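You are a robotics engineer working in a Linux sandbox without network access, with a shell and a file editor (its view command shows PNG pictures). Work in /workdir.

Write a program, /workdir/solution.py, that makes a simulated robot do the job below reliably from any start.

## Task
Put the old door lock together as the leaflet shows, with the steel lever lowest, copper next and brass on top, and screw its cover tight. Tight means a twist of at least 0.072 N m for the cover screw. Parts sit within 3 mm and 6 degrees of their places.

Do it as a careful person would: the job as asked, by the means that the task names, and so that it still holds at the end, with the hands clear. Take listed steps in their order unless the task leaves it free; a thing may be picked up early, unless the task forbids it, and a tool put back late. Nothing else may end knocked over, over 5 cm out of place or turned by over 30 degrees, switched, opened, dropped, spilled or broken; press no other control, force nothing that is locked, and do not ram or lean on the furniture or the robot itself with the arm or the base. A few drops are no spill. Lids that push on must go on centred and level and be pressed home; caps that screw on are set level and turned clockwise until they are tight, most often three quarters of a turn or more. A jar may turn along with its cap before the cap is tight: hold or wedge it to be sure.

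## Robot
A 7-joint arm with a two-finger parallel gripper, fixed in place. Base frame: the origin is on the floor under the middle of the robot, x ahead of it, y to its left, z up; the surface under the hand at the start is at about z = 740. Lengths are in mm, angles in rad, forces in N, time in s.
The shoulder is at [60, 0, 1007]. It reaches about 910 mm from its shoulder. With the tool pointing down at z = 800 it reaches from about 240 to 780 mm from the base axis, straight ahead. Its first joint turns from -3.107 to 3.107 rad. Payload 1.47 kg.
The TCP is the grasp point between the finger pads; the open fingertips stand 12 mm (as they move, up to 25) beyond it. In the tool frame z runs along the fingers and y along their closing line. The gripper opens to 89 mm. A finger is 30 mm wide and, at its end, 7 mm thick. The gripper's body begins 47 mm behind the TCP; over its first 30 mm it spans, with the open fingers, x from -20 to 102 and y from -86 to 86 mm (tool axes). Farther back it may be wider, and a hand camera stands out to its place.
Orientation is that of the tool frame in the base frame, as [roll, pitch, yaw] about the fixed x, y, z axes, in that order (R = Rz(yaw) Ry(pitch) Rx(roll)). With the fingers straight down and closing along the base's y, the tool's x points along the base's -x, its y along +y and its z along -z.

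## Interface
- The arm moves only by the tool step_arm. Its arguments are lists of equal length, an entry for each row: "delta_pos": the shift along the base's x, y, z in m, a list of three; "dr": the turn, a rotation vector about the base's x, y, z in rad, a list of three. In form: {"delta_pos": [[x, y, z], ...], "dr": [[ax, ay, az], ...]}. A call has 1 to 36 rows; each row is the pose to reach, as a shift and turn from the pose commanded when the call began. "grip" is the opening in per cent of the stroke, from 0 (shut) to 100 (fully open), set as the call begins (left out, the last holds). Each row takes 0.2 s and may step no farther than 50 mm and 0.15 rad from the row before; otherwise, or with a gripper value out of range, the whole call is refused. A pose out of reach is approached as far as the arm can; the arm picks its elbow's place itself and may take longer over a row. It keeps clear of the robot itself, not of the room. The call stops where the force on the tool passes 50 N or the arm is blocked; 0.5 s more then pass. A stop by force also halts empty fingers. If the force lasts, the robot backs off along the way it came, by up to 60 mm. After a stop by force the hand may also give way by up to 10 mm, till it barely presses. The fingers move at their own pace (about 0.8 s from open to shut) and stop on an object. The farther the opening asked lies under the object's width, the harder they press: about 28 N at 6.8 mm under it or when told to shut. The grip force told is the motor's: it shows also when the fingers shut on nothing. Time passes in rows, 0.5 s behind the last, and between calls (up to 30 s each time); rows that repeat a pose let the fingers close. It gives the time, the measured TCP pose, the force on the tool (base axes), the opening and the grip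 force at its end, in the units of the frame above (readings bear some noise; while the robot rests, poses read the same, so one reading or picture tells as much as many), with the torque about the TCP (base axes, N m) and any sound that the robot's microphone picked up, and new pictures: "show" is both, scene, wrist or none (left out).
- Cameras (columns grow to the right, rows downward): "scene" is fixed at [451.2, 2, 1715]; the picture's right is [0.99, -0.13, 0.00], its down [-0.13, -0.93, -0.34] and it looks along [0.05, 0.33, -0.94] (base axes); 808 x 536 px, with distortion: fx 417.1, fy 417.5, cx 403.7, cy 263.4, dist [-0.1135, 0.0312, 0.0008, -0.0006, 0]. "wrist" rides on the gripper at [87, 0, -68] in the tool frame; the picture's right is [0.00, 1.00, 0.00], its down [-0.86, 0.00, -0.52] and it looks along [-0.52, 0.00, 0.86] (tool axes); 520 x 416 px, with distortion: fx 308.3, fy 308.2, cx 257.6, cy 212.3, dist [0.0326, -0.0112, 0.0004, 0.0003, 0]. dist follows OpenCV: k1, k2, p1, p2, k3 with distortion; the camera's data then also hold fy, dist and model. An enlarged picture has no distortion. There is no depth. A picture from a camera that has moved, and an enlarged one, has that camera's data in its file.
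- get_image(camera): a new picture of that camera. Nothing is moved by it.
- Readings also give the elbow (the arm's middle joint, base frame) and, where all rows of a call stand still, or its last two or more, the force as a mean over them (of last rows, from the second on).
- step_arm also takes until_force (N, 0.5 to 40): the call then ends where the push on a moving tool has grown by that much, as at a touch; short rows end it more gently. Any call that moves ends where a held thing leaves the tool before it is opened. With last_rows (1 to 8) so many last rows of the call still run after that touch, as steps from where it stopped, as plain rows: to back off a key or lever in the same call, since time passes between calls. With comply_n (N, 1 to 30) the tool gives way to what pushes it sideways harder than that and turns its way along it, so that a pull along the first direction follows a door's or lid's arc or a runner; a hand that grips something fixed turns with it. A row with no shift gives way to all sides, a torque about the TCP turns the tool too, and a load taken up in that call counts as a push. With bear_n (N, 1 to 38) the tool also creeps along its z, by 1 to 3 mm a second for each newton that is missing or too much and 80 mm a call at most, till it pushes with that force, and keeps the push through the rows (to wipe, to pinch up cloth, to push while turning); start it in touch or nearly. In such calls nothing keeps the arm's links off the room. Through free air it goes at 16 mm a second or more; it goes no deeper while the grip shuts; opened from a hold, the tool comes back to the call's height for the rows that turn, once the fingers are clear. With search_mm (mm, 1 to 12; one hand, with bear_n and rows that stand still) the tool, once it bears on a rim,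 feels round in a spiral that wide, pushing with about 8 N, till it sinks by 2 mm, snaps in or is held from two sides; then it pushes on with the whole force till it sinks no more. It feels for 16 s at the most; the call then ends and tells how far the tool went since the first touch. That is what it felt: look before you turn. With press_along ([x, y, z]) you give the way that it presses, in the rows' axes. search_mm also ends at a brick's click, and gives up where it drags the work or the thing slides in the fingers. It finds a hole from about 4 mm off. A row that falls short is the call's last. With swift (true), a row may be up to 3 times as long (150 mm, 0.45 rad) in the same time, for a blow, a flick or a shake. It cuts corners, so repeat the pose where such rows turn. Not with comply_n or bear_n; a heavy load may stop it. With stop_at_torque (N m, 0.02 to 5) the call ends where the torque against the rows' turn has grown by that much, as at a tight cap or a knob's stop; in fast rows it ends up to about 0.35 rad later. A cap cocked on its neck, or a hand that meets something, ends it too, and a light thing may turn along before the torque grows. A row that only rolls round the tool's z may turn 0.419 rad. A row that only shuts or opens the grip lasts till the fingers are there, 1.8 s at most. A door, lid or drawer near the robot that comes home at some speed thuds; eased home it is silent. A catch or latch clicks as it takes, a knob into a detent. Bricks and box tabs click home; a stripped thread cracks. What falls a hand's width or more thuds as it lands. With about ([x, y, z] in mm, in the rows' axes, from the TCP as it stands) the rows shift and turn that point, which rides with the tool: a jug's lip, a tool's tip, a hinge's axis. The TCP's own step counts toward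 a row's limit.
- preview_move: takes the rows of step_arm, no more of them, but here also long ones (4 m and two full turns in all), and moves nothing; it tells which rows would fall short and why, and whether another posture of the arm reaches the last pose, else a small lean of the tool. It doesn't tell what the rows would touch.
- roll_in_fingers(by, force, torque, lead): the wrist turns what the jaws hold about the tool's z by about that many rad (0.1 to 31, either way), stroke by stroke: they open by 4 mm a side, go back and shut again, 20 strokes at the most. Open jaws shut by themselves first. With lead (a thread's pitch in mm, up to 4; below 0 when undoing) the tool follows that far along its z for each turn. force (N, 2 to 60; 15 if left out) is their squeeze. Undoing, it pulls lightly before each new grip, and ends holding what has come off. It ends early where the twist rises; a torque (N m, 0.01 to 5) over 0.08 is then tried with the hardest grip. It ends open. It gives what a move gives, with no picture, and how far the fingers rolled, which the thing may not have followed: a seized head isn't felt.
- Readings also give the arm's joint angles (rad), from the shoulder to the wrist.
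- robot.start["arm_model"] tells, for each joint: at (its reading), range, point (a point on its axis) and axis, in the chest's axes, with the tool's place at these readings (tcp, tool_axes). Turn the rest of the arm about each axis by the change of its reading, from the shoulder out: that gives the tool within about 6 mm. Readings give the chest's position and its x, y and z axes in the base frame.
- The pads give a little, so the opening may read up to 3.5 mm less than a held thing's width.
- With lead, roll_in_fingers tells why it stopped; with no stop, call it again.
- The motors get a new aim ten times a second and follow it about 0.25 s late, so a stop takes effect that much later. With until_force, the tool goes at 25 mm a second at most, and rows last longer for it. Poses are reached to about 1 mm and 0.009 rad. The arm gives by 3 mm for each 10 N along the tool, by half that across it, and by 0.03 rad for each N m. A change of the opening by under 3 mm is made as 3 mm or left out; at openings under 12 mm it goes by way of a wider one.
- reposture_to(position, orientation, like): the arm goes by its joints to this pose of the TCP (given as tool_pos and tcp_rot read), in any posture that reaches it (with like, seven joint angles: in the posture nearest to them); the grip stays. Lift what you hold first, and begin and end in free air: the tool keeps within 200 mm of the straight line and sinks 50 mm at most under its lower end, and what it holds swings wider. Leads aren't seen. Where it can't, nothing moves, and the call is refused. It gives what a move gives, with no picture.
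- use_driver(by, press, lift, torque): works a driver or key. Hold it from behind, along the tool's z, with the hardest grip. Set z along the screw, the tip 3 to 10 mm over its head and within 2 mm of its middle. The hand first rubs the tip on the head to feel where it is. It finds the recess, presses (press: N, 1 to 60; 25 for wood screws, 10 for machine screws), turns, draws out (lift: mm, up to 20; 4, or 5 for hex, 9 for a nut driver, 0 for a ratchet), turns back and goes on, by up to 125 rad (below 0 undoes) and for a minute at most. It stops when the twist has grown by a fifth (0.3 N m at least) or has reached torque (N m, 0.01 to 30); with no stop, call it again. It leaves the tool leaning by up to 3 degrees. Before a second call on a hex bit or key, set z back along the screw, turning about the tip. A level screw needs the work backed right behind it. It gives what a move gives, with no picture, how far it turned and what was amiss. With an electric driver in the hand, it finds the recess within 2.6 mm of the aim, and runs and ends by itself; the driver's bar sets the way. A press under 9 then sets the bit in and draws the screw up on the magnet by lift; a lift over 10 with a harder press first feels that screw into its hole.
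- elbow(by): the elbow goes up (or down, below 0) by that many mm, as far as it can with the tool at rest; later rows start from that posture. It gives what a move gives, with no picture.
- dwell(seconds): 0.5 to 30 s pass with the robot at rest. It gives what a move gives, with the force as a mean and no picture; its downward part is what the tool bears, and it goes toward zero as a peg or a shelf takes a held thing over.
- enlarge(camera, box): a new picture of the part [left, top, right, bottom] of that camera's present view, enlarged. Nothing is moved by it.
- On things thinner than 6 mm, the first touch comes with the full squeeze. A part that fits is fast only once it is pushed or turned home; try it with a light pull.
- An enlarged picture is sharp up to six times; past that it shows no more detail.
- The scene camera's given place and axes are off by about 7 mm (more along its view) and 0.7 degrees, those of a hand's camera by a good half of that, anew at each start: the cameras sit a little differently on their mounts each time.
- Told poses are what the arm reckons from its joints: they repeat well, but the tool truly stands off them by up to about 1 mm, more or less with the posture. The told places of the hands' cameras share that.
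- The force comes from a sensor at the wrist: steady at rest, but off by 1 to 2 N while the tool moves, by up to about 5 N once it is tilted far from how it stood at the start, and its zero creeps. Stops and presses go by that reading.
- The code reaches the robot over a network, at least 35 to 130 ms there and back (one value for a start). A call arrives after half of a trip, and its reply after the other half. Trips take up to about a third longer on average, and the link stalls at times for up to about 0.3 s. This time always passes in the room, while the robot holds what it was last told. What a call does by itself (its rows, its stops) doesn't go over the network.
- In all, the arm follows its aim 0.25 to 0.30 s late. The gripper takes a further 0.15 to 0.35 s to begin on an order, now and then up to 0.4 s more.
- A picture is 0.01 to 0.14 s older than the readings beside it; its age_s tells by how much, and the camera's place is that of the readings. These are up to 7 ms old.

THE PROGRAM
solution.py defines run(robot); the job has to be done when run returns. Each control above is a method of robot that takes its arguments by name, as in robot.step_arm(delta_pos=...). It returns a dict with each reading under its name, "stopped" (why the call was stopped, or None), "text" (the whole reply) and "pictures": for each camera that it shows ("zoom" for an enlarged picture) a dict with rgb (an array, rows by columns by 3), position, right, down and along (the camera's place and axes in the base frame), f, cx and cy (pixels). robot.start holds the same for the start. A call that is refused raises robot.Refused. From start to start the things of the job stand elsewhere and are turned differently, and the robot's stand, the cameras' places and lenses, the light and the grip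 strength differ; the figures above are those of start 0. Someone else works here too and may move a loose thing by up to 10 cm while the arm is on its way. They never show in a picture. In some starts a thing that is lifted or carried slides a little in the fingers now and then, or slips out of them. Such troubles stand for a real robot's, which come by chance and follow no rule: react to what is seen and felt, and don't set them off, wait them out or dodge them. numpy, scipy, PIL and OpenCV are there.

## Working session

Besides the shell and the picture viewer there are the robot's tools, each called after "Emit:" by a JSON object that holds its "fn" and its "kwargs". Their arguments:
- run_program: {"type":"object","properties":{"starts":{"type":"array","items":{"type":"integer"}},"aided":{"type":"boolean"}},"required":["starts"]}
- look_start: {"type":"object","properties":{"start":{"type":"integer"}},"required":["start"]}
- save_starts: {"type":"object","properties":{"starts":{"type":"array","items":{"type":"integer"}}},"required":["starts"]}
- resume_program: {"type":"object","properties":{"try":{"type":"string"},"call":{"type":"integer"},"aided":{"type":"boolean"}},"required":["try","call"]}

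Start 0 reads:
time: 0.0
tool_pos: [244.9, 362.7, 1100.1]
tcp_rot: [-3.142, 0.0, 3.142]
force: [0.0, 0.0, 0.0]
moment: [0.0, 0.0, 0.0]
width: 88.8
grasp_force: 0.0
joint angles: [1.1, -0.236, 0.0, 1.906, 0.0, 1.471, -2.042]
elbow: [52.1, -14.9, 1303.8]
chest position: [-0.1, 0.0, 1006.8]
chest axes: [[1.0, -0.0002, 0.0], [0.0002, 1.0, 0.0], [0.0, 0.0, 1.0]]
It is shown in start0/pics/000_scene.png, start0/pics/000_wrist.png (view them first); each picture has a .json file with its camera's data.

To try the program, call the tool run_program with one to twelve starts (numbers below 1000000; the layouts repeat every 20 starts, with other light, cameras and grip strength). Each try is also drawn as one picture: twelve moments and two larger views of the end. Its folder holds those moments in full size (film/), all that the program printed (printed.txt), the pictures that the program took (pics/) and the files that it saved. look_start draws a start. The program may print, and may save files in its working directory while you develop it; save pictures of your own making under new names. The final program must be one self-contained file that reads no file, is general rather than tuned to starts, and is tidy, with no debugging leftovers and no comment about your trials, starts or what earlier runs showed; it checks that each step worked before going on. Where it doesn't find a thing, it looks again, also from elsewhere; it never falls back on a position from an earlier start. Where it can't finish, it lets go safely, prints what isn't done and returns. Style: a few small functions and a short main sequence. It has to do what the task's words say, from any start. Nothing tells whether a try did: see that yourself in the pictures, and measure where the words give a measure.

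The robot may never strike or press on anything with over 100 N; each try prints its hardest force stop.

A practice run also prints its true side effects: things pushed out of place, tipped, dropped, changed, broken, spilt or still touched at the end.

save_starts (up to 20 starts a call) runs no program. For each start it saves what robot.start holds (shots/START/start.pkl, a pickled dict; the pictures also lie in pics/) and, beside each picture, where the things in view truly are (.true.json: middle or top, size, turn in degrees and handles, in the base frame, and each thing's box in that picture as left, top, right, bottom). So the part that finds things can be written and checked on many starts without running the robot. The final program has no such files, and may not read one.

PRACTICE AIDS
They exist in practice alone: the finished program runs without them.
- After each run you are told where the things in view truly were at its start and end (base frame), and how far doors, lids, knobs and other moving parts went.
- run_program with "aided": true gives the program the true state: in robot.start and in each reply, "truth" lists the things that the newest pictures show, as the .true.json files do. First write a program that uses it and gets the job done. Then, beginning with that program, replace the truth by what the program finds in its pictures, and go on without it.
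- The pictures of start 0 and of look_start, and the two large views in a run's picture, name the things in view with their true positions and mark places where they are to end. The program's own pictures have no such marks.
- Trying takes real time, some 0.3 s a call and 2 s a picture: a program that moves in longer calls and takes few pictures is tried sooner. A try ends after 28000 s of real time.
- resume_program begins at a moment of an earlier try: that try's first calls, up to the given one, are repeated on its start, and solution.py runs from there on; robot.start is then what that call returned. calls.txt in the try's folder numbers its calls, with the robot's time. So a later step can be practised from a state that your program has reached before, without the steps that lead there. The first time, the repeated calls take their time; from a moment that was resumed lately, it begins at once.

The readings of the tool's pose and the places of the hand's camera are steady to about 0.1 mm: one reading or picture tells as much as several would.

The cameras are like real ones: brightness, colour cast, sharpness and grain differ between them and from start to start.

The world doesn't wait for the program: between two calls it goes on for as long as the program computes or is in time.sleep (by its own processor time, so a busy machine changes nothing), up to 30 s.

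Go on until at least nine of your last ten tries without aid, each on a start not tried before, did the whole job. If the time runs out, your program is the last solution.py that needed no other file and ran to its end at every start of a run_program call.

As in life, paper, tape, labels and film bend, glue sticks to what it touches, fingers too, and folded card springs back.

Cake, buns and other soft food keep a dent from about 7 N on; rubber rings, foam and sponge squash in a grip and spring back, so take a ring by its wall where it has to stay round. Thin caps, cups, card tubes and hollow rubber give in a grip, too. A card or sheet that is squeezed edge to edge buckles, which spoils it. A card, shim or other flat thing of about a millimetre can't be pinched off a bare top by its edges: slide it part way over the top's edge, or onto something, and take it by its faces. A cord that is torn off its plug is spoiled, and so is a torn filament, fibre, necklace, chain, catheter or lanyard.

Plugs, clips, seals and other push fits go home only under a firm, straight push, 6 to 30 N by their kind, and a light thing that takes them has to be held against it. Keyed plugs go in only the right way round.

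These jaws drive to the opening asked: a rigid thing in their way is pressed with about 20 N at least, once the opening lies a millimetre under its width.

```bash
cd /workdir; ls -laR . | head -50; cat start0/pics/*.json; nproc; free -g; python3 -c "import cv2, scipy, numpy; print(cv2.__version__, scipy.__version__, numpy.__version__)"
```

```text
.:
total 16
drwxr-xr-x  4 agent agent 4096 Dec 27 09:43 .
drwxr-xr-x 22 root  root  4096 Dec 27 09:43 ..
drwxr-xr-x  2 agent agent 4096 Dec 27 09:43 pics
drwxr-xr-x  3 agent agent 4096 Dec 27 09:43 start0

./pics:
total 8
drwxr-xr-x 2 agent agent 4096 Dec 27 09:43 .
drwxr-xr-x 4 agent agent 4096 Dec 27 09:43 ..

./start0:
total 12
drwxr-xr-x 3 agent agent 4096 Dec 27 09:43 .
drwxr-xr-x 4 agent agent 4096 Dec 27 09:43 ..
drwxr-xr-x 2 agent agent 4096 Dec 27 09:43 pics

./start0/pics:
total 884
drwxr-xr-x 2 agent agent   4096 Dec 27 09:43 .
drwxr-xr-x 3 agent agent   4096 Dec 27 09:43 ..
-rw-r--r-- 1 agent agent    272 Jan  1  1970 000_scene.json
-rw-r--r-- 1 agent agent 608908 Jan  1  1970 000_scene.png
-rw-r--r-- 1 agent agent    270 Jan  1  1970 000_wrist.json
-rw-r--r-- 1 agent agent 277783 Jan  1  1970 000_wrist.png
{"position": [451.2, 2.0, 1715.0], "right": [0.9909, -0.1346, 0.0], "down": [-0.1268, -0.9335, -0.3353], "along": [0.0451, 0.3322, -0.9421], "f": 417.1, "cx": 403.7, "cy": 263.4, "fy": 417.5, "dist": [-0.1135, 0.0312, 0.0008, -0.0006, 0], "model": "radial", "age_s": 0.06}{"position": [157.8, 363.6, 1168.2], "right": [-0.0, 1.0, -0.0016], "down": [0.8554, 0.0008, 0.5181], "along": [0.5181, -0.0014, -0.8554], "f": 308.3, "cx": 257.6, "cy": 212.3, "fy": 308.2, "dist": [0.0326, -0.0112, 0.0004, 0.0003, 0], "model": "radial", "age_s": 0.024}2
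               total        used        free      shared  buff/cache   available
Mem:               3           0           3           0           0           3
Swap:              0           0           0
4.12.0 1.16.1 2.3.5
```

View /workdir/start0/pics/000_scene.png

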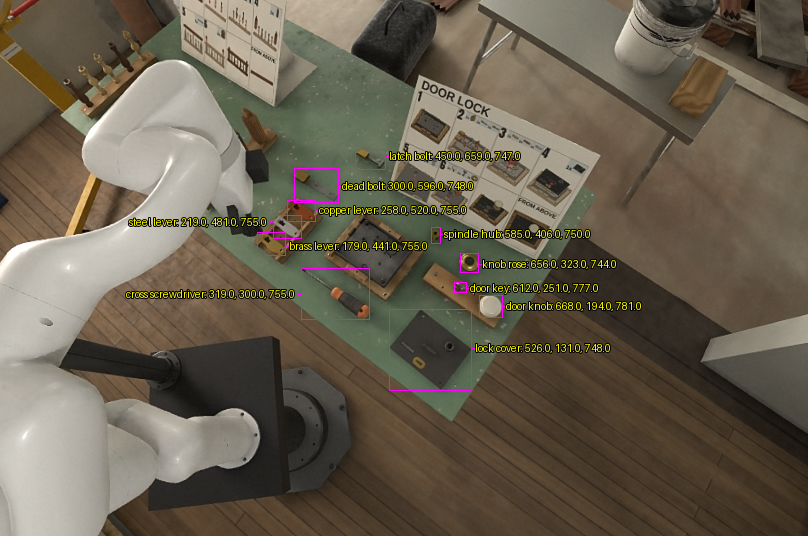

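View /workdir/start0/pics/000_wrist.png

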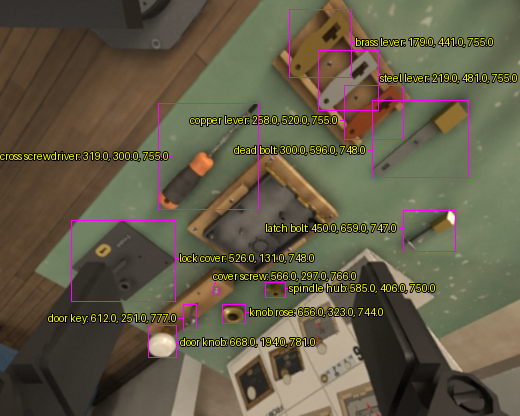

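Emit:
{"fn": "save_starts", "kwargs": {"starts": [0,1,2,3,4,5,6,7,8,9,10,11,12,13,14,15,16,17,18,19]}}

```text
shots/0: start.pkl, pics/000_scene.true.json, pics/000_wrist.true.json
shots/1: start.pkl, pics/000_scene.true.json, pics/000_wrist.true.json
shots/2: start.pkl, pics/000_scene.true.json, pics/000_wrist.true.json
shots/3: start.pkl, pics/000_scene.true.json, pics/000_wrist.true.json
shots/4: start.pkl, pics/000_scene.true.json, pics/000_wrist.true.json
shots/5: start.pkl, pics/000_scene.true.json, pics/000_wrist.true.json
shots/6: start.pkl, pics/000_scene.true.json, pics/000_wrist.true.json
shots/7: start.pkl, pics/000_scene.true.json, pics/000_wrist.true.json
shots/8: start.pkl, pics/000_scene.true.json, pics/000_wrist.true.json
shots/9: start.pkl, pics/000_scene.true.json, pics/000_wrist.true.json
shots/10: start.pkl, pics/000_scene.true.json, pics/000_wrist.true.json
shots/11: start.pkl, pics/000_scene.true.json, pics/000_wrist.true.json
shots/12: start.pkl, pics/000_scene.true.json, pics/000_wrist.true.json
shots/13: start.pkl, pics/000_scene.true.json, pics/000_wrist.true.json
shots/14: start.pkl, pics/000_scene.true.json, pics/000_wrist.true.json
shots/15: start.pkl, pics/000_scene.true.json, pics/000_wrist.true.json
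shots/16: start.pkl, pics/000_scene.true.json, pics/000_wrist.true.json
shots/17: start.pkl, pics/000_scene.true.json, pics/000_wrist.true.json
shots/18: start.pkl, pics/000_scene.true.json, pics/000_wrist.true.json
shots/19: start.pkl, pics/000_scene.true.json, pics/000_wrist.true.json
```

```bash
cd /workdir; ls shots/0 shots/0/pics; cat shots/0/pics/000_scene.true.json; echo; cat shots/0/pics/000_wrist.true.json; python3 -c "
import pickle
d=pickle.load(open('shots/0/start.pkl','rb'))
for k,v in d.items():
    if k=='pictures':
        for c,p in v.items(): print(c,{a:(b if a!='rgb' else b.shape) for a,b in p.items()})
    else: print(k,v)
"
```

```text
shots/0:
pics
start.pkl

shots/0/pics:
000_scene.json
000_scene.png
000_scene.true.json
000_wrist.json
000_wrist.png
000_wrist.true.json
{"time_s": 0.0, "things": [{"name": "latch bolt", "centre": [450.0, 659.0, 747.0], "size": [84.0, 22.0, 14.0], "yaw": -43.0, "tilt": 0, "foot_top_z": [740.0, 755.0], "box": [355, 149, 385, 169]}, {"name": "dead bolt", "centre": [300.0, 596.0, 748.0], "size": [131.0, 26.0, 15.0], "yaw": -42.0, "tilt": 0, "foot_top_z": [740.0, 755.0], "box": [294, 168, 338, 202]}, {"name": "spindle hub", "centre": [585.0, 406.0, 750.0], "size": [22.0, 39.0, 19.0], "yaw": -23.0, "tilt": 0, "foot_top_z": [740.0, 759.0], "box": [431, 227, 440, 243]}, {"name": "steel lever", "centre": [219.0, 481.0, 755.0], "size": [79.0, 26.0, 3.0], "yaw": -45.0, "tilt": 0, "foot_top_z": [754.0, 757.0], "box": [273, 215, 301, 238]}, {"name": "copper lever", "centre": [258.0, 520.0, 755.0], "size": [79.0, 27.0, 3.0], "yaw": -45.0, "tilt": 0, "foot_top_z": [754.0, 757.0], "box": [287, 200, 315, 221]}, {"name": "brass lever", "centre": [179.0, 441.0, 755.0], "size": [79.0, 28.0, 3.0], "yaw": -45.0, "tilt": 0, "foot_top_z":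 [754.0, 757.0], "box": [257, 232, 285, 255]}, {"name": "lock cover", "centre": [526.0, 131.0, 748.0], "size": [150.0, 116.0, 16.0], "yaw": -48.0, "tilt": 0, "foot_top_z": [740.0, 756.0], "box": [389, 309, 471, 390]}, {"name": "knob rose", "centre": [656.0, 323.0, 744.0], "size": [46.0, 46.0, 9.0], "yaw": -17.0, "tilt": 0, "foot_top_z": [740.0, 749.0], "box": [460, 253, 478, 272]}, {"name": "door knob", "centre": [668.0, 194.0, 781.0], "size": [50.0, 50.0, 74.0], "yaw": -45.0, "tilt": 0, "foot_top_z": [744.0, 818.0], "box": [479, 295, 502, 317]}, {"name": "door key", "centre": [612.0, 251.0, 777.0], "size": [28.0, 6.0, 67.0], "yaw": -45.0, "tilt": 0, "foot_top_z": [744.0, 811.0], "box": [454, 282, 466, 292]}, {"name": "cover screw", "centre": [566.0, 297.0, 766.0], "size": [9.0, 9.0, 20.0], "yaw": -45.0, "tilt": 0, "foot_top_z": [756.0, 776.0]}, {"name": "cross screwdriver", "centre": [319.0, 300.0, 755.0], "size": [204.0, 34.0, 31.0], "yaw": 136.0, "tilt": 0, "foot_top_z": [740.0, 771.0], "handles": [[360.0, 261.0, 755.0]], "box": [301, 268, 369, 319]}]}
{"time_s": 0.0, "things": [{"name": "latch bolt", "centre": [450.0, 659.0, 747.0], "size": [84.0, 22.0, 14.0], "yaw": -43.0, "tilt": 0, "foot_top_z": [740.0, 755.0], "box": [403, 210, 455, 251]}, {"name": "dead bolt", "centre": [300.0, 596.0, 748.0], "size": [131.0, 26.0, 15.0], "yaw": -42.0, "tilt": 0, "foot_top_z": [740.0, 755.0], "box": [372, 100, 468, 177]}, {"name": "spindle hub", "centre": [585.0, 406.0, 750.0], "size": [22.0, 39.0, 19.0], "yaw": -23.0, "tilt": 0, "foot_top_z": [740.0, 759.0], "box": [265, 282, 285, 297]}, {"name": "steel lever", "centre": [219.0, 481.0, 755.0], "size": [79.0, 26.0, 3.0], "yaw": -45.0, "tilt": 0, "foot_top_z": [754.0, 757.0], "box": [318, 50, 378, 110]}, {"name": "copper lever", "centre":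 [258.0, 520.0, 755.0], "size": [79.0, 27.0, 3.0], "yaw": -45.0, "tilt": 0, "foot_top_z": [754.0, 757.0], "box": [344, 85, 403, 139]}, {"name": "brass lever", "centre": [179.0, 441.0, 755.0], "size": [79.0, 28.0, 3.0], "yaw": -45.0, "tilt": 0, "foot_top_z": [754.0, 757.0], "box": [289, 9, 351, 77]}, {"name": "lock cover", "centre": [526.0, 131.0, 748.0], "size": [150.0, 116.0, 16.0], "yaw": -48.0, "tilt": 0, "foot_top_z": [740.0, 756.0], "box": [71, 220, 175, 301]}, {"name": "knob rose", "centre": [656.0, 323.0, 744.0], "size": [46.0, 46.0, 9.0], "yaw": -17.0, "tilt": 0, "foot_top_z": [740.0, 749.0], "box": [222, 304, 245, 323]}, {"name": "door knob", "centre": [668.0, 194.0, 781.0], "size": [50.0, 50.0, 74.0], "yaw": -45.0, "tilt": 0, "foot_top_z": [744.0, 818.0], "box": [148, 325, 176, 357]}, {"name": "door key", "centre": [612.0, 251.0, 777.0], "size": [28.0, 6.0, 67.0], "yaw": -45.0, "tilt": 0, "foot_top_z": [744.0, 811.0], "box": [183, 304, 196, 329]}, {"name": "cover screw", "centre": [566.0, 297.0, 766.0], "size": [9.0, 9.0, 20.0], "yaw": -45.0, "tilt": 0, "foot_top_z": [756.0, 776.0], "box": [213, 287, 218, 295]}, {"name": "cross screwdriver", "centre": [319.0, 300.0, 755.0], "size": [204.0, 34.0, 31.0], "yaw": 136.0, "tilt": 0, "foot_top_z": [740.0, 771.0], "handles": [[360.0, 261.0, 755.0]], "box": [158, 103, 258, 209]}]}stopped None
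text time: 0.0
tool_pos: [244.9, 362.7, 1100.1]
tcp_rot: [-3.142, 0.0, 3.142]
force: [0.0, 0.0, 0.0]
moment: [0.0, 0.0, 0.0]
width: 88.8
grasp_force: 0.0
joint angles: [1.1, -0.236, 0.0, 1.906, 0.0, 1.471, -2.042]
elbow: [52.1, -14.9, 1303.8]
chest position: [-0.1, 0.0, 1006.8]
chest axes: [[1.0, -0.0002, 0.0], [0.0002, 1.0, 0.0], [0.0, 0.0, 1.0]]
time 0.0
tool_pos [244.9, 362.7, 1100.1]
tcp_rot [-3.142, 0.0, 3.142]
force [0.0, 0.0, 0.0]
moment [0.0, 0.0, 0.0]
width 88.8
grasp_force 0.0
joint angles [1.1, -0.236, 0.0, 1.906, 0.0, 1.471, -2.042]
elbow [52.1, -14.9, 1303.8]
chest position [-0.1, 0.0, 1006.8]
chest axes [[1.0, -0.0002, 0.0], [0.0002, 1.0, 0.0], [0.0, 0.0, 1.0]]
scene {'position': array([ 451.2,    2. , 1715. ]), 'right': array([ 0.9909, -0.1346,  0.    ]), 'down': array([-0.1268, -0.9335, -0.3353]), 'along': array([ 0.0451,  0.3322, -0.9421]), 'f': 417.1, 'cx': 403.7, 'cy': 263.4, 'fy': 417.5, 'dist': array([-0.1135,  0.0312,  0.0008, -0.0006,  0.    ]), 'model': 'radial', 'age_s': 0.06, 'rgb': (536, 808, 3)}
wrist {'position': array([ 157.8,  363.6, 1168.2]), 'right': array([-0.    ,  1.    , -0.0016]), 'down': array([8.554e-01, 8.000e-04, 5.181e-01]), 'along': array([ 0.5181, -0.0014, -0.8554]), 'f': 308.3, 'cx': 257.6, 'cy': 212.3, 'fy': 308.2, 'dist': array([ 0.0326, -0.0112,  0.0004,  0.0003,  0.    ]), 'model': 'radial', 'age_s': 0.024, 'rgb': (416, 520, 3)}
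arm_model {'at': [1.09956, -0.23562, 0.00087, 1.9066, -0.00017, 1.47114, -2.04151], 'range': [[-3.05433, 3.05433], [-2.02458, 2.05949], [-3.05433, 3.05433], [-0.05236, 3.15905], [-3.05433, 3.05433], [-1.65806, 3.10669], [-3.05433, 3.05433]], 'point': [[60.0, 0.0, 0.0], [60.0, 0.0, 0.0], [28.9, -60.9, 284.9], [52.1, -15.4, 297.2], [210.1, 295.2, 340.0], [210.1, 295.2, 340.0], [244.6, 362.9, 242.9]], 'axis': [[0.0, 0.0, 1.0], [-0.891, 0.4541, 0.0], [-0.106, -0.208, 0.9724], [-0.8913, 0.4534, -0.0002], [0.4511, 0.8868, -0.1001], [-0.8913, 0.4534, -0.0004], [0.0001, -0.0007, -1.0]], 'slides': [False, False, False, False, False, False, False], 'tcp': [244.6, 362.8, 93.2], 'tool_axes': [[-1.0, -0.0003, -0.0001], [-0.0003, 1.0, -0.0007], [0.0001, -0.0007, -1.0]]}
```

```bash
cd /workdir; python3 -c "
import json,pickle
for s in range(20):
    d=pickle.load(open(f'shots/{s}/start.pkl','rb'))
    print('==',s,d['tool_pos'],d['tcp_rot'],d['joint angles'],d['chest position'],d['pictures']['scene']['position'],d['pictures']['scene']['along'])
    T={}
    for c in ('scene','wrist'):
        for t in json.load(open(f'shots/{s}/pics/000_{c}.true.json'))['things']: T[t['name']]=t
    for n,t in T.items(): print('   ',n,t['centre'],t['size'],t['yaw'],t['foot_top_z'],t.get('handles',''))
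" > truths.txt; head -120 truths.txt; grep == truths.txt
python3 -c "
import cv2,numpy as np,pickle
for c,n in (('scene',4),('wrist',10)):
  ims=[pickle.load(open(f'shots/{s}/start.pkl','rb'))['pictures'][c]['rgb'][:,:,::-1] for s in range(20)]
  print([i.shape for i in ims])
  for k in range(0,20,n):
    g=ims[k:k+n]
    if c=='scene': m=np.vstack([np.hstack(g[:2]),np.hstack(g[2:])])
    else: m=np.vstack([np.hstack(g[:4]),np.hstack(g[4:8]),np.hstack(g[8:]+g[8:])])
    cv2.imwrite(f'pics/m_{c}_{k}.png',m)
"
```

```text
== 0 [244.9, 362.7, 1100.1] [-3.142, 0.0, 3.142] [1.1, -0.236, 0.0, 1.906, 0.0, 1.471, -2.042] [-0.1, 0.0, 1006.8] [ 451.2    2.  1715. ] [ 0.0451  0.3322 -0.9421]
    latch bolt [450.0, 659.0, 747.0] [84.0, 22.0, 14.0] -43.0 [740.0, 755.0] 
    dead bolt [300.0, 596.0, 748.0] [131.0, 26.0, 15.0] -42.0 [740.0, 755.0] 
    spindle hub [585.0, 406.0, 750.0] [22.0, 39.0, 19.0] -23.0 [740.0, 759.0] 
    steel lever [219.0, 481.0, 755.0] [79.0, 26.0, 3.0] -45.0 [754.0, 757.0] 
    copper lever [258.0, 520.0, 755.0] [79.0, 27.0, 3.0] -45.0 [754.0, 757.0] 
    brass lever [179.0, 441.0, 755.0] [79.0, 28.0, 3.0] -45.0 [754.0, 757.0] 
    lock cover [526.0, 131.0, 748.0] [150.0, 116.0, 16.0] -48.0 [740.0, 756.0] 
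    knob rose [656.0, 323.0, 744.0] [46.0, 46.0, 9.0] -17.0 [740.0, 749.0] 
    door knob [668.0, 194.0, 781.0] [50.0, 50.0, 74.0] -45.0 [744.0, 818.0] 
    door key [612.0, 251.0, 777.0] [28.0, 6.0, 67.0] -45.0 [744.0, 811.0] 
    cover screw [566.0, 297.0, 766.0] [9.0, 9.0, 20.0] -45.0 [756.0, 776.0] 
    cross screwdriver [319.0, 300.0, 755.0] [204.0, 34.0, 31.0] 136.0 [740.0, 771.0] [[360.0, 261.0, 755.0]]
== 1 [297.4, 424.6, 1035.8] [-3.141, -0.001, 3.141] [0.998, 0.024, 0.063, 1.815, -0.002, 1.302, -2.079] [0.1, 0.0, 1007.1] [ 320.7 -249.5 1567.9] [ 0.1196  0.6077 -0.7851]
    latch bolt [347.0, 672.0, 747.0] [84.0, 22.0, 14.0] -23.0 [740.0, 755.0] 
    dead bolt [318.0, 572.0, 748.0] [131.0, 26.0, 15.0] -33.0 [740.0, 755.0] 
    spindle hub [612.0, 363.0, 750.0] [22.0, 39.0, 19.0] -59.0 [740.0, 759.0] 
    steel lever [219.0, 481.0, 755.0] [79.0, 26.0, 3.0] -45.0 [754.0, 757.0] 
    copper lever [258.0, 520.0, 755.0] [79.0, 27.0, 3.0] -45.0 [754.0, 757.0] 
    brass lever [179.0, 441.0, 755.0] [79.0, 28.0, 3.0] -45.0 [754.0, 757.0] 
    lock cover [541.0, 119.0, 748.0] [150.0, 116.0, 16.0] -25.0 [740.0, 756.0] 
    knob rose [732.0, 298.0, 744.0] [46.0, 46.0, 9.0] -35.0 [740.0, 749.0] 
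    door knob [668.0, 194.0, 781.0] [50.0, 50.0, 74.0] -45.0 [744.0, 818.0] 
    door key [612.0, 251.0, 777.0] [28.0, 6.0, 67.0] -45.0 [744.0, 811.0] 
    cover screw [566.0, 297.0, 766.0] [9.0, 9.0, 20.0] -45.0 [756.0, 776.0] 
    cross screwdriver [310.0, 267.0, 755.0] [204.0, 34.0, 31.0] 134.0 [740.0, 771.0] [[350.0, 227.0, 755.0]]
    end post [159.0, 760.0, 820.0] [28.0, 28.0, 147.0] -45.0 [747.0, 894.0] 
    acorn finial [21.0, 622.0, 778.0] [26.0, 26.0, 36.0] -45.0 [760.0, 796.0] 
== 2 [186.2, 372.7, 1003.2] [-3.14, 0.0, 3.14] [1.26, -0.276, -0.012, 2.22, -0.005, 1.199, -1.892] [-0.2, -0.0, 1007.1] [ 362.2   31.4 1717.1] [ 0.1097  0.2967 -0.9487]
    latch bolt [368.0, 650.0, 747.0] [84.0, 22.0, 14.0] -42.0 [740.0, 755.0] 
    dead bolt [325.0, 557.0, 748.0] [131.0, 26.0, 15.0] -34.0 [740.0, 755.0] 
    spindle hub [560.0, 454.0, 750.0] [22.0, 39.0, 19.0] -69.0 [740.0, 759.0] 
    steel lever [219.0, 481.0, 755.0] [79.0, 26.0, 3.0] -45.0 [754.0, 757.0] 
    copper lever [258.0, 520.0, 755.0] [79.0, 27.0, 3.0] -45.0 [754.0, 757.0] 
    brass lever [179.0, 441.0, 755.0] [79.0, 28.0, 3.0] -45.0 [754.0, 757.0] 
    lock cover [520.0, 124.0, 748.0] [150.0, 116.0, 16.0] -62.0 [740.0, 756.0] 
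    knob rose [742.0, 280.0, 744.0] [46.0, 46.0, 9.0] -59.0 [740.0, 749.0] 
    door knob [668.0, 194.0, 781.0] [50.0, 50.0, 74.0] -45.0 [744.0, 818.0] 
    door key [612.0, 251.0, 777.0] [28.0, 6.0, 67.0] -45.0 [744.0, 811.0] 
    cover screw [566.0, 297.0, 766.0] [9.0, 9.0, 20.0] -45.0 [756.0, 776.0] 
    cross screwdriver [308.0, 296.0, 755.0] [204.0, 34.0, 31.0] 147.0 [740.0, 771.0] [[356.0, 266.0, 755.0]]
    end post [159.0, 760.0, 820.0] [28.0, 28.0, 147.0] -45.0 [747.0, 894.0] 
== 3 [156.7, 376.8, 1004.9] [3.142, 0.0, 3.141] [1.332, -0.293, -0.01, 2.232, -0.002, 1.203, -1.82] [-0.1, -0.2, 1007.1] [ 302.6   34.1 1718.6] [ 0.168   0.2936 -0.9411]
    latch bolt [444.0, 657.0, 747.0] [84.0, 22.0, 14.0] -38.0 [740.0, 755.0] 
    dead bolt [282.0, 625.0, 748.0] [131.0, 26.0, 15.0] -41.0 [740.0, 755.0] 
    spindle hub [578.0, 401.0, 750.0] [22.0, 39.0, 19.0] -62.0 [740.0, 759.0] 
    steel lever [219.0, 481.0, 755.0] [79.0, 26.0, 3.0] -45.0 [754.0, 757.0] 
    copper lever [263.0, 509.0, 755.0] [79.0, 27.0, 3.0] -50.0 [754.0, 757.0] 
    brass lever [179.0, 441.0, 755.0] [79.0, 28.0, 3.0] -45.0 [754.0, 757.0] 
    lock cover [548.0, 129.0, 748.0] [150.0, 116.0, 16.0] -42.0 [740.0, 756.0] 
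    knob rose [706.0, 269.0, 744.0] [46.0, 46.0, 9.0] -42.0 [740.0, 749.0] 
    door knob [668.0, 194.0, 781.0] [50.0, 50.0, 74.0] -45.0 [744.0, 818.0] 
    door key [612.0, 251.0, 777.0] [28.0, 6.0, 67.0] -45.0 [744.0, 811.0] 
    cover screw [566.0, 297.0, 766.0] [9.0, 9.0, 20.0] -45.0 [756.0, 776.0] 
    cross screwdriver [335.0, 298.0, 755.0] [204.0, 34.0, 31.0] 127.0 [740.0, 771.0] [[369.0, 253.0, 755.0]]
    end post [159.0, 760.0, 820.0] [28.0, 28.0, 147.0] -45.0 [747.0, 894.0] 
== 4 [453.9, 90.7, 1014.0] [3.14, 0.0, 3.14] [1.644, -0.73, -1.089, 2.117, -0.637, 1.445, -2.365] [-0.1, 0.1, 1007.1] [7.800e+01 9.000e-01 2.038e+03] [ 0.3928 -0.062  -0.9175]
    latch bolt [693.0, 211.0, 747.0] [84.0, 22.0, 14.0] -93.0 [740.0, 755.0] 
    dead bolt [636.0, 192.0, 748.0] [131.0, 26.0, 15.0] -82.0 [740.0, 755.0] 
    spindle hub [698.0, -226.0, 750.0] [22.0, 39.0, 19.0] -57.0 [740.0, 759.0] 
    steel lever [495.0, 185.0, 755.0] [79.0, 26.0, 3.0] -90.0 [754.0, 757.0] 
    copper lever [557.0, 185.0, 755.0] [79.0, 27.0, 3.0] -89.0 [754.0, 757.0] 
    brass lever [438.0, 185.0, 755.0] [79.0, 28.0, 3.0] -90.0 [754.0, 757.0] 
    lock cover [471.0, -289.0, 748.0] [150.0, 116.0, 16.0] -78.0 [740.0, 756.0] 
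    knob rose [789.0, -243.0, 744.0] [46.0, 46.0, 9.0] -80.0 [740.0, 749.0] 
    door knob [610.0, -335.0, 781.0] [50.0, 50.0, 74.0] -90.0 [744.0, 818.0] 
    door key [610.0, -255.0, 777.0] [28.0, 6.0, 67.0] -90.0 [744.0, 811.0] 
    cover screw [610.0, -190.0, 766.0] [9.0, 9.0, 20.0] -90.0 [756.0, 776.0] 
    cross screwdriver [433.0, -53.0, 755.0] [204.0, 34.0, 31.0] 91.0 [740.0, 771.0] [[434.0, -110.0, 755.0]]
    acorn finial [515.0, 425.0, 778.0] [26.0, 26.0, 36.0] -90.0 [760.0, 796.0] 
    end post [585.0, 425.0, 820.0] [28.0, 28.0, 147.0] -90.0 [747.0, 894.0] 
    leaflet [836.0, 39.0, 873.0] [420.0, 193.0, 265.0] -90.0 [740.0, 1005.0] 
== 5 [390.6, 207.2, 1081.2] [-3.141, 0.0, -3.142] [1.014, -0.326, -0.377, 2.018, -0.12, 1.429, -2.47] [-0.1, -0.0, 1007.0] [ 189.   -83.9 2039.7] [ 0.1906  0.308  -0.9321]
    latch bolt [329.0, 655.0, 747.0] [84.0, 22.0, 14.0] -57.0 [740.0, 755.0] 
    dead bolt [313.0, 557.0, 748.0] [131.0, 26.0, 15.0] -47.0 [740.0, 755.0] 
    spindle hub [684.0, 340.0, 750.0] [22.0, 39.0, 19.0] -48.0 [740.0, 759.0] 
    steel lever [219.0, 481.0, 755.0] [79.0, 26.0, 3.0] -45.0 [754.0, 757.0] 
    copper lever [258.0, 520.0, 755.0] [79.0, 27.0, 3.0] -45.0 [754.0, 757.0] 
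    brass lever [179.0, 441.0, 755.0] [79.0, 28.0, 3.0] -45.0 [754.0, 757.0] 
    lock cover [544.0, 141.0, 748.0] [150.0, 116.0, 16.0] -53.0 [740.0, 756.0] 
    knob rose [724.0, 237.0, 744.0] [46.0, 46.0, 9.0] -53.0 [740.0, 749.0] 
    door knob [668.0, 194.0, 781.0] [50.0, 50.0, 74.0] -45.0 [744.0, 818.0] 
    door key [612.0, 251.0, 777.0] [28.0, 6.0, 67.0] -45.0 [744.0, 811.0] 
    cover screw [566.0, 297.0, 766.0] [9.0, 9.0, 20.0] -45.0 [756.0, 776.0] 
    cross screwdriver [300.0, 294.0, 755.0] [204.0, 34.0, 31.0] 130.0 [740.0, 771.0] [[336.0, 251.0, 755.0]]
== 6 [382.4, 261.2, 1101.1] [3.14, 0.0, 3.138] [0.737, -0.211, -0.049, 1.88, -0.009, 1.471, -2.449] [0.1, -0.1, 1006.9] [ 395.6  147.2 1734.8] [ 0.0655  0.1757 -0.9823]
    latch bolt [402.0, 619.0, 747.0] [84.0, 22.0, 14.0] -51.0 [740.0, 755.0] 
    dead bolt [318.0, 559.0, 748.0] [131.0, 26.0, 15.0] -32.0 [740.0, 755.0] 
    spindle hub [598.0, 365.0, 750.0] [22.0, 39.0, 19.0] -29.0 [740.0, 759.0] 
    steel lever [219.0, 481.0, 755.0] [79.0, 26.0, 3.0] -45.0 [754.0, 757.0] 
    copper lever [256.0, 531.0, 755.0] [79.0, 27.0, 3.0] -45.0 [754.0, 757.0] 
    lock cover [544.0, 149.0, 748.0] [150.0, 116.0, 16.0] -52.0 [740.0, 756.0] 
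    knob rose [674.0, 333.0, 744.0] [46.0, 46.0, 9.0] -58.0 [740.0, 749.0] 
    door knob [668.0, 194.0, 781.0] [50.0, 50.0, 74.0] -45.0 [744.0, 818.0] 
    door key [612.0, 251.0, 777.0] [28.0, 6.0, 67.0] -45.0 [744.0, 811.0] 
    cover screw [566.0, 297.0, 766.0] [9.0, 9.0, 20.0] -45.0 [756.0, 776.0] 
    cross screwdriver [336.0, 268.0, 755.0] [204.0, 34.0, 31.0] 142.0 [740.0, 771.0] [[380.0, 234.0, 755.0]]
== 7 [434.9, 229.8, 1010.9] [-3.142, 0.0, 3.138] [0.644, -0.126, -0.089, 2.051, -0.012, 1.216, -2.58] [-0.1, 0.0, 1006.9] [ 396.3  126.4 1751.3] [ 0.0272  0.2018 -0.9791]
    latch bolt [292.0, 642.0, 747.0] [84.0, 22.0, 14.0] -49.0 [740.0, 755.0] 
    dead bolt [318.0, 545.0, 748.0] [131.0, 26.0, 15.0] -46.0 [740.0, 755.0] 
    spindle hub [679.0, 337.0, 750.0] [22.0, 39.0, 19.0] -42.0 [740.0, 759.0] 
    steel lever [219.0, 481.0, 755.0] [79.0, 26.0, 3.0] -45.0 [754.0, 757.0] 
    copper lever [258.0, 520.0, 755.0] [79.0, 27.0, 3.0] -45.0 [754.0, 757.0] 
    brass lever [179.0, 441.0, 755.0] [79.0, 28.0, 3.0] -45.0 [754.0, 757.0] 
    lock cover [560.0, 147.0, 748.0] [150.0, 116.0, 16.0] -45.0 [740.0, 756.0] 
    knob rose [734.0, 315.0, 744.0] [46.0, 46.0, 9.0] -43.0 [740.0, 749.0] 
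    door knob [668.0, 194.0, 781.0] [50.0, 50.0, 74.0] -45.0 [744.0, 818.0] 
    door key [612.0, 251.0, 777.0] [28.0, 6.0, 67.0] -45.0 [744.0, 811.0] 
    cover screw [566.0, 297.0, 766.0] [9.0, 9.0, 20.0] -45.0 [756.0, 776.0] 
    cross screwdriver [333.0, 249.0, 755.0] [204.0, 34.0, 31.0] 137.0 [740.0, 771.0] [[374.0, 211.0, 755.0]]
    leaflet [593.0, 615.0, 873.0] [420.0, 193.0, 265.0] -40.0 [740.0, 1005.0] 
== 8 [459.5, 60.3, 1056.0] [3.136, 0.0, 3.142] [1.581, -0.723, -1.038, 2.011, -0.602, 1.552, -2.454] [0.0, 0.1, 1006.9] [ 182.7  298.3 1774.5] [ 0.282   0.0757 -0.9564]
    latch bolt [363.0, 683.0, 747.0] [84.0, 22.0, 14.0] -13.0 [740.0, 755.0] 
    dead bolt [284.0, 578.0, 748.0] [131.0, 26.0, 15.0] -48.0 [740.0, 755.0] 
    spindle hub [557.0, 452.0, 750.0] [22.0, 39.0, 19.0] -31.0 [740.0, 759.0] 
    steel lever [229.0, 476.0, 755.0] [79.0, 26.0, 3.0] -48.0 [754.0, 757.0] 
    copper lever [258.0, 520.0, 755.0] [79.0, 27.0, 3.0] -45.0 [754.0, 757.0] 
    brass lever [179.0, 441.0, 755.0] [79.0, 28.0, 3.0] -45.0 [754.0, 757.0] 
    lock cover [528.0, 150.0, 748.0] [150.0, 116.0, 16.0] -52.0 [740.0, 756.0] 
    knob rose [700.0, 274.0, 744.0] [46.0, 46.0, 9.0] -32.0 [740.0, 749.0] 
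== 0 [244.9, 362.7, 1100.1] [-3.142, 0.0, 3.142] [1.1, -0.236, 0.0, 1.906, 0.0, 1.471, -2.042] [-0.1, 0.0, 1006.8] [ 451.2    2.  1715. ] [ 0.0451  0.3322 -0.9421]
== 1 [297.4, 424.6, 1035.8] [-3.141, -0.001, 3.141] [0.998, 0.024, 0.063, 1.815, -0.002, 1.302, -2.079] [0.1, 0.0, 1007.1] [ 320.7 -249.5 1567.9] [ 0.1196  0.6077 -0.7851]
== 2 [186.2, 372.7, 1003.2] [-3.14, 0.0, 3.14] [1.26, -0.276, -0.012, 2.22, -0.005, 1.199, -1.892] [-0.2, -0.0, 1007.1] [ 362.2   31.4 1717.1] [ 0.1097  0.2967 -0.9487]
== 3 [156.7, 376.8, 1004.9] [3.142, 0.0, 3.141] [1.332, -0.293, -0.01, 2.232, -0.002, 1.203, -1.82] [-0.1, -0.2, 1007.1] [ 302.6   34.1 1718.6] [ 0.168   0.2936 -0.9411]
== 4 [453.9, 90.7, 1014.0] [3.14, 0.0, 3.14] [1.644, -0.73, -1.089, 2.117, -0.637, 1.445, -2.365] [-0.1, 0.1, 1007.1] [7.800e+01 9.000e-01 2.038e+03] [ 0.3928 -0.062  -0.9175]
== 5 [390.6, 207.2, 1081.2] [-3.141, 0.0, -3.142] [1.014, -0.326, -0.377, 2.018, -0.12, 1.429, -2.47] [-0.1, -0.0, 1007.0] [ 189.   -83.9 2039.7] [ 0.1906  0.308  -0.9321]
== 6 [382.4, 261.2, 1101.1] [3.14, 0.0, 3.138] [0.737, -0.211, -0.049, 1.88, -0.009, 1.471, -2.449] [0.1, -0.1, 1006.9] [ 395.6  147.2 1734.8] [ 0.0655  0.1757 -0.9823]
== 7 [434.9, 229.8, 1010.9] [-3.142, 0.0, 3.138] [0.644, -0.126, -0.089, 2.051, -0.012, 1.216, -2.58] [-0.1, 0.0, 1006.9] [ 396.3  126.4 1751.3] [ 0.0272  0.2018 -0.9791]
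== 8 [459.5, 60.3, 1056.0] [3.136, 0.0, 3.142] [1.581, -0.723, -1.038, 2.011, -0.602, 1.552, -2.454] [0.0, 0.1, 1006.9] [ 182.7  298.3 1774.5] [ 0.282   0.0757 -0.9564]
== 9 [456.5, -76.5, 1037.3] [-3.142, 0.0, 3.139] [-1.696, -0.822, 1.07, 2.049, 0.698, 1.573, 2.339] [-0.0, -0.1, 1007.0] [  30.3  333.4 1731.6] [ 0.4425  0.018  -0.8966]
== 10 [400.5, 68.3, 1080.6] [-3.141, 0.0, 3.14] [1.459, -0.81, -0.819, 2.1, -0.559, 1.651, -2.367] [-0.1, 0.0, 1007.1] [ 318.8  208.8 1762.8] [ 0.1571  0.1196 -0.9803]
== 11 [383.2, 371.9, 1076.6] [3.142, 0.0, 3.14] [0.85, 0.049, 0.007, 1.67, 0.0, 1.422, -2.285] [0.0, 0.1, 1006.9] [ 152.6   48.  2054.5] [ 0.2186  0.2128 -0.9523]
== 12 [386.7, -65.0, 1100.9] [-3.14, 0.002, -3.14] [-1.534, -0.897, 0.784, 2.065, 0.597, 1.761, 2.292] [0.1, -0.2, 1007.2] [ 168.7   82.  1732.7] [ 0.3343  0.3029 -0.8924]
== 13 [231.9, 353.8, 1061.2] [-3.14, 0.0, 3.142] [1.082, -0.29, 0.033, 2.068, 0.009, 1.365, -2.03] [-0.1, -0.0, 1006.8] [ 427.5    8.5 1720.5] [ 0.0428  0.3014 -0.9525]
== 14 [416.5, 201.8, 1056.8] [3.141, 0.0, -3.142] [1.138, -0.281, -0.541, 2.028, -0.147, 1.358, -2.496] [-0.0, 0.1, 1007.1] [  29.9  370.4 1721.1] [ 0.423  -0.041  -0.9052]
== 15 [151.1, 374.4, 1069.9] [-3.14, -0.002, 3.138] [1.34, -0.316, -0.007, 2.066, 0.0, 1.393, -1.806] [-0.0, 0.1, 1007.2] [ 259.   223.3 1758.5] [ 0.2209  0.1094 -0.9691]
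== 16 [399.7, 349.4, 1028.8] [3.141, 0.0, -3.141] [0.799, 0.03, 0.002, 1.829, 0.0, 1.283, -2.342] [-0.0, -0.1, 1007.2] [ 266.7  191.6 1782.9] [ 0.1476  0.1299 -0.9805]
== 17 [389.3, -42.6, 1096.2] [3.142, 0.0, 3.14] [-1.445, -0.89, 0.782, 2.082, 0.59, 1.745, 2.37] [-0.1, 0.0, 1007.0] [  72.6  258.7 1732.9] [ 0.4006  0.0985 -0.9109]
== 18 [250.4, 431.0, 998.0] [-3.141, 0.0, -3.14] [1.122, -0.014, 0.031, 1.967, 0.0, 1.189, -1.988] [0.1, 0.2, 1006.9] [ 461.3   14.8 1709.7] [-0.0108  0.354  -0.9352]
== 19 [137.2, 414.3, 1099.6] [-3.14, 0.0, -3.14] [1.381, -0.187, 0.005, 1.861, 0.0, 1.47, -1.756] [-0.0, -0.1, 1007.0] [ 405.7  114.3 1774.8] [ 0.0034  0.2315 -0.9728]
[(536, 808, 3), (536, 808, 3), (536, 808, 3), (536, 808, 3), (536, 808, 3), (536, 808, 3), (536, 808, 3), (536, 808, 3), (536, 808, 3), (536, 808, 3), (536, 808, 3), (536, 808, 3), (536, 808, 3), (536, 808, 3), (536, 808, 3), (536, 808, 3), (536, 808, 3), (536, 808, 3), (536, 808, 3), (536, 808, 3)]
[(416, 520, 3), (416, 520, 3), (416, 520, 3), (416, 520, 3), (416, 520, 3), (416, 520, 3), (416, 520, 3), (416, 520, 3), (416, 520, 3), (416, 520, 3), (416, 520, 3), (416, 520, 3), (416, 520, 3), (416, 520, 3), (416, 520, 3), (416, 520, 3), (416, 520, 3), (416, 520, 3), (416, 520, 3), (416, 520, 3)]
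```

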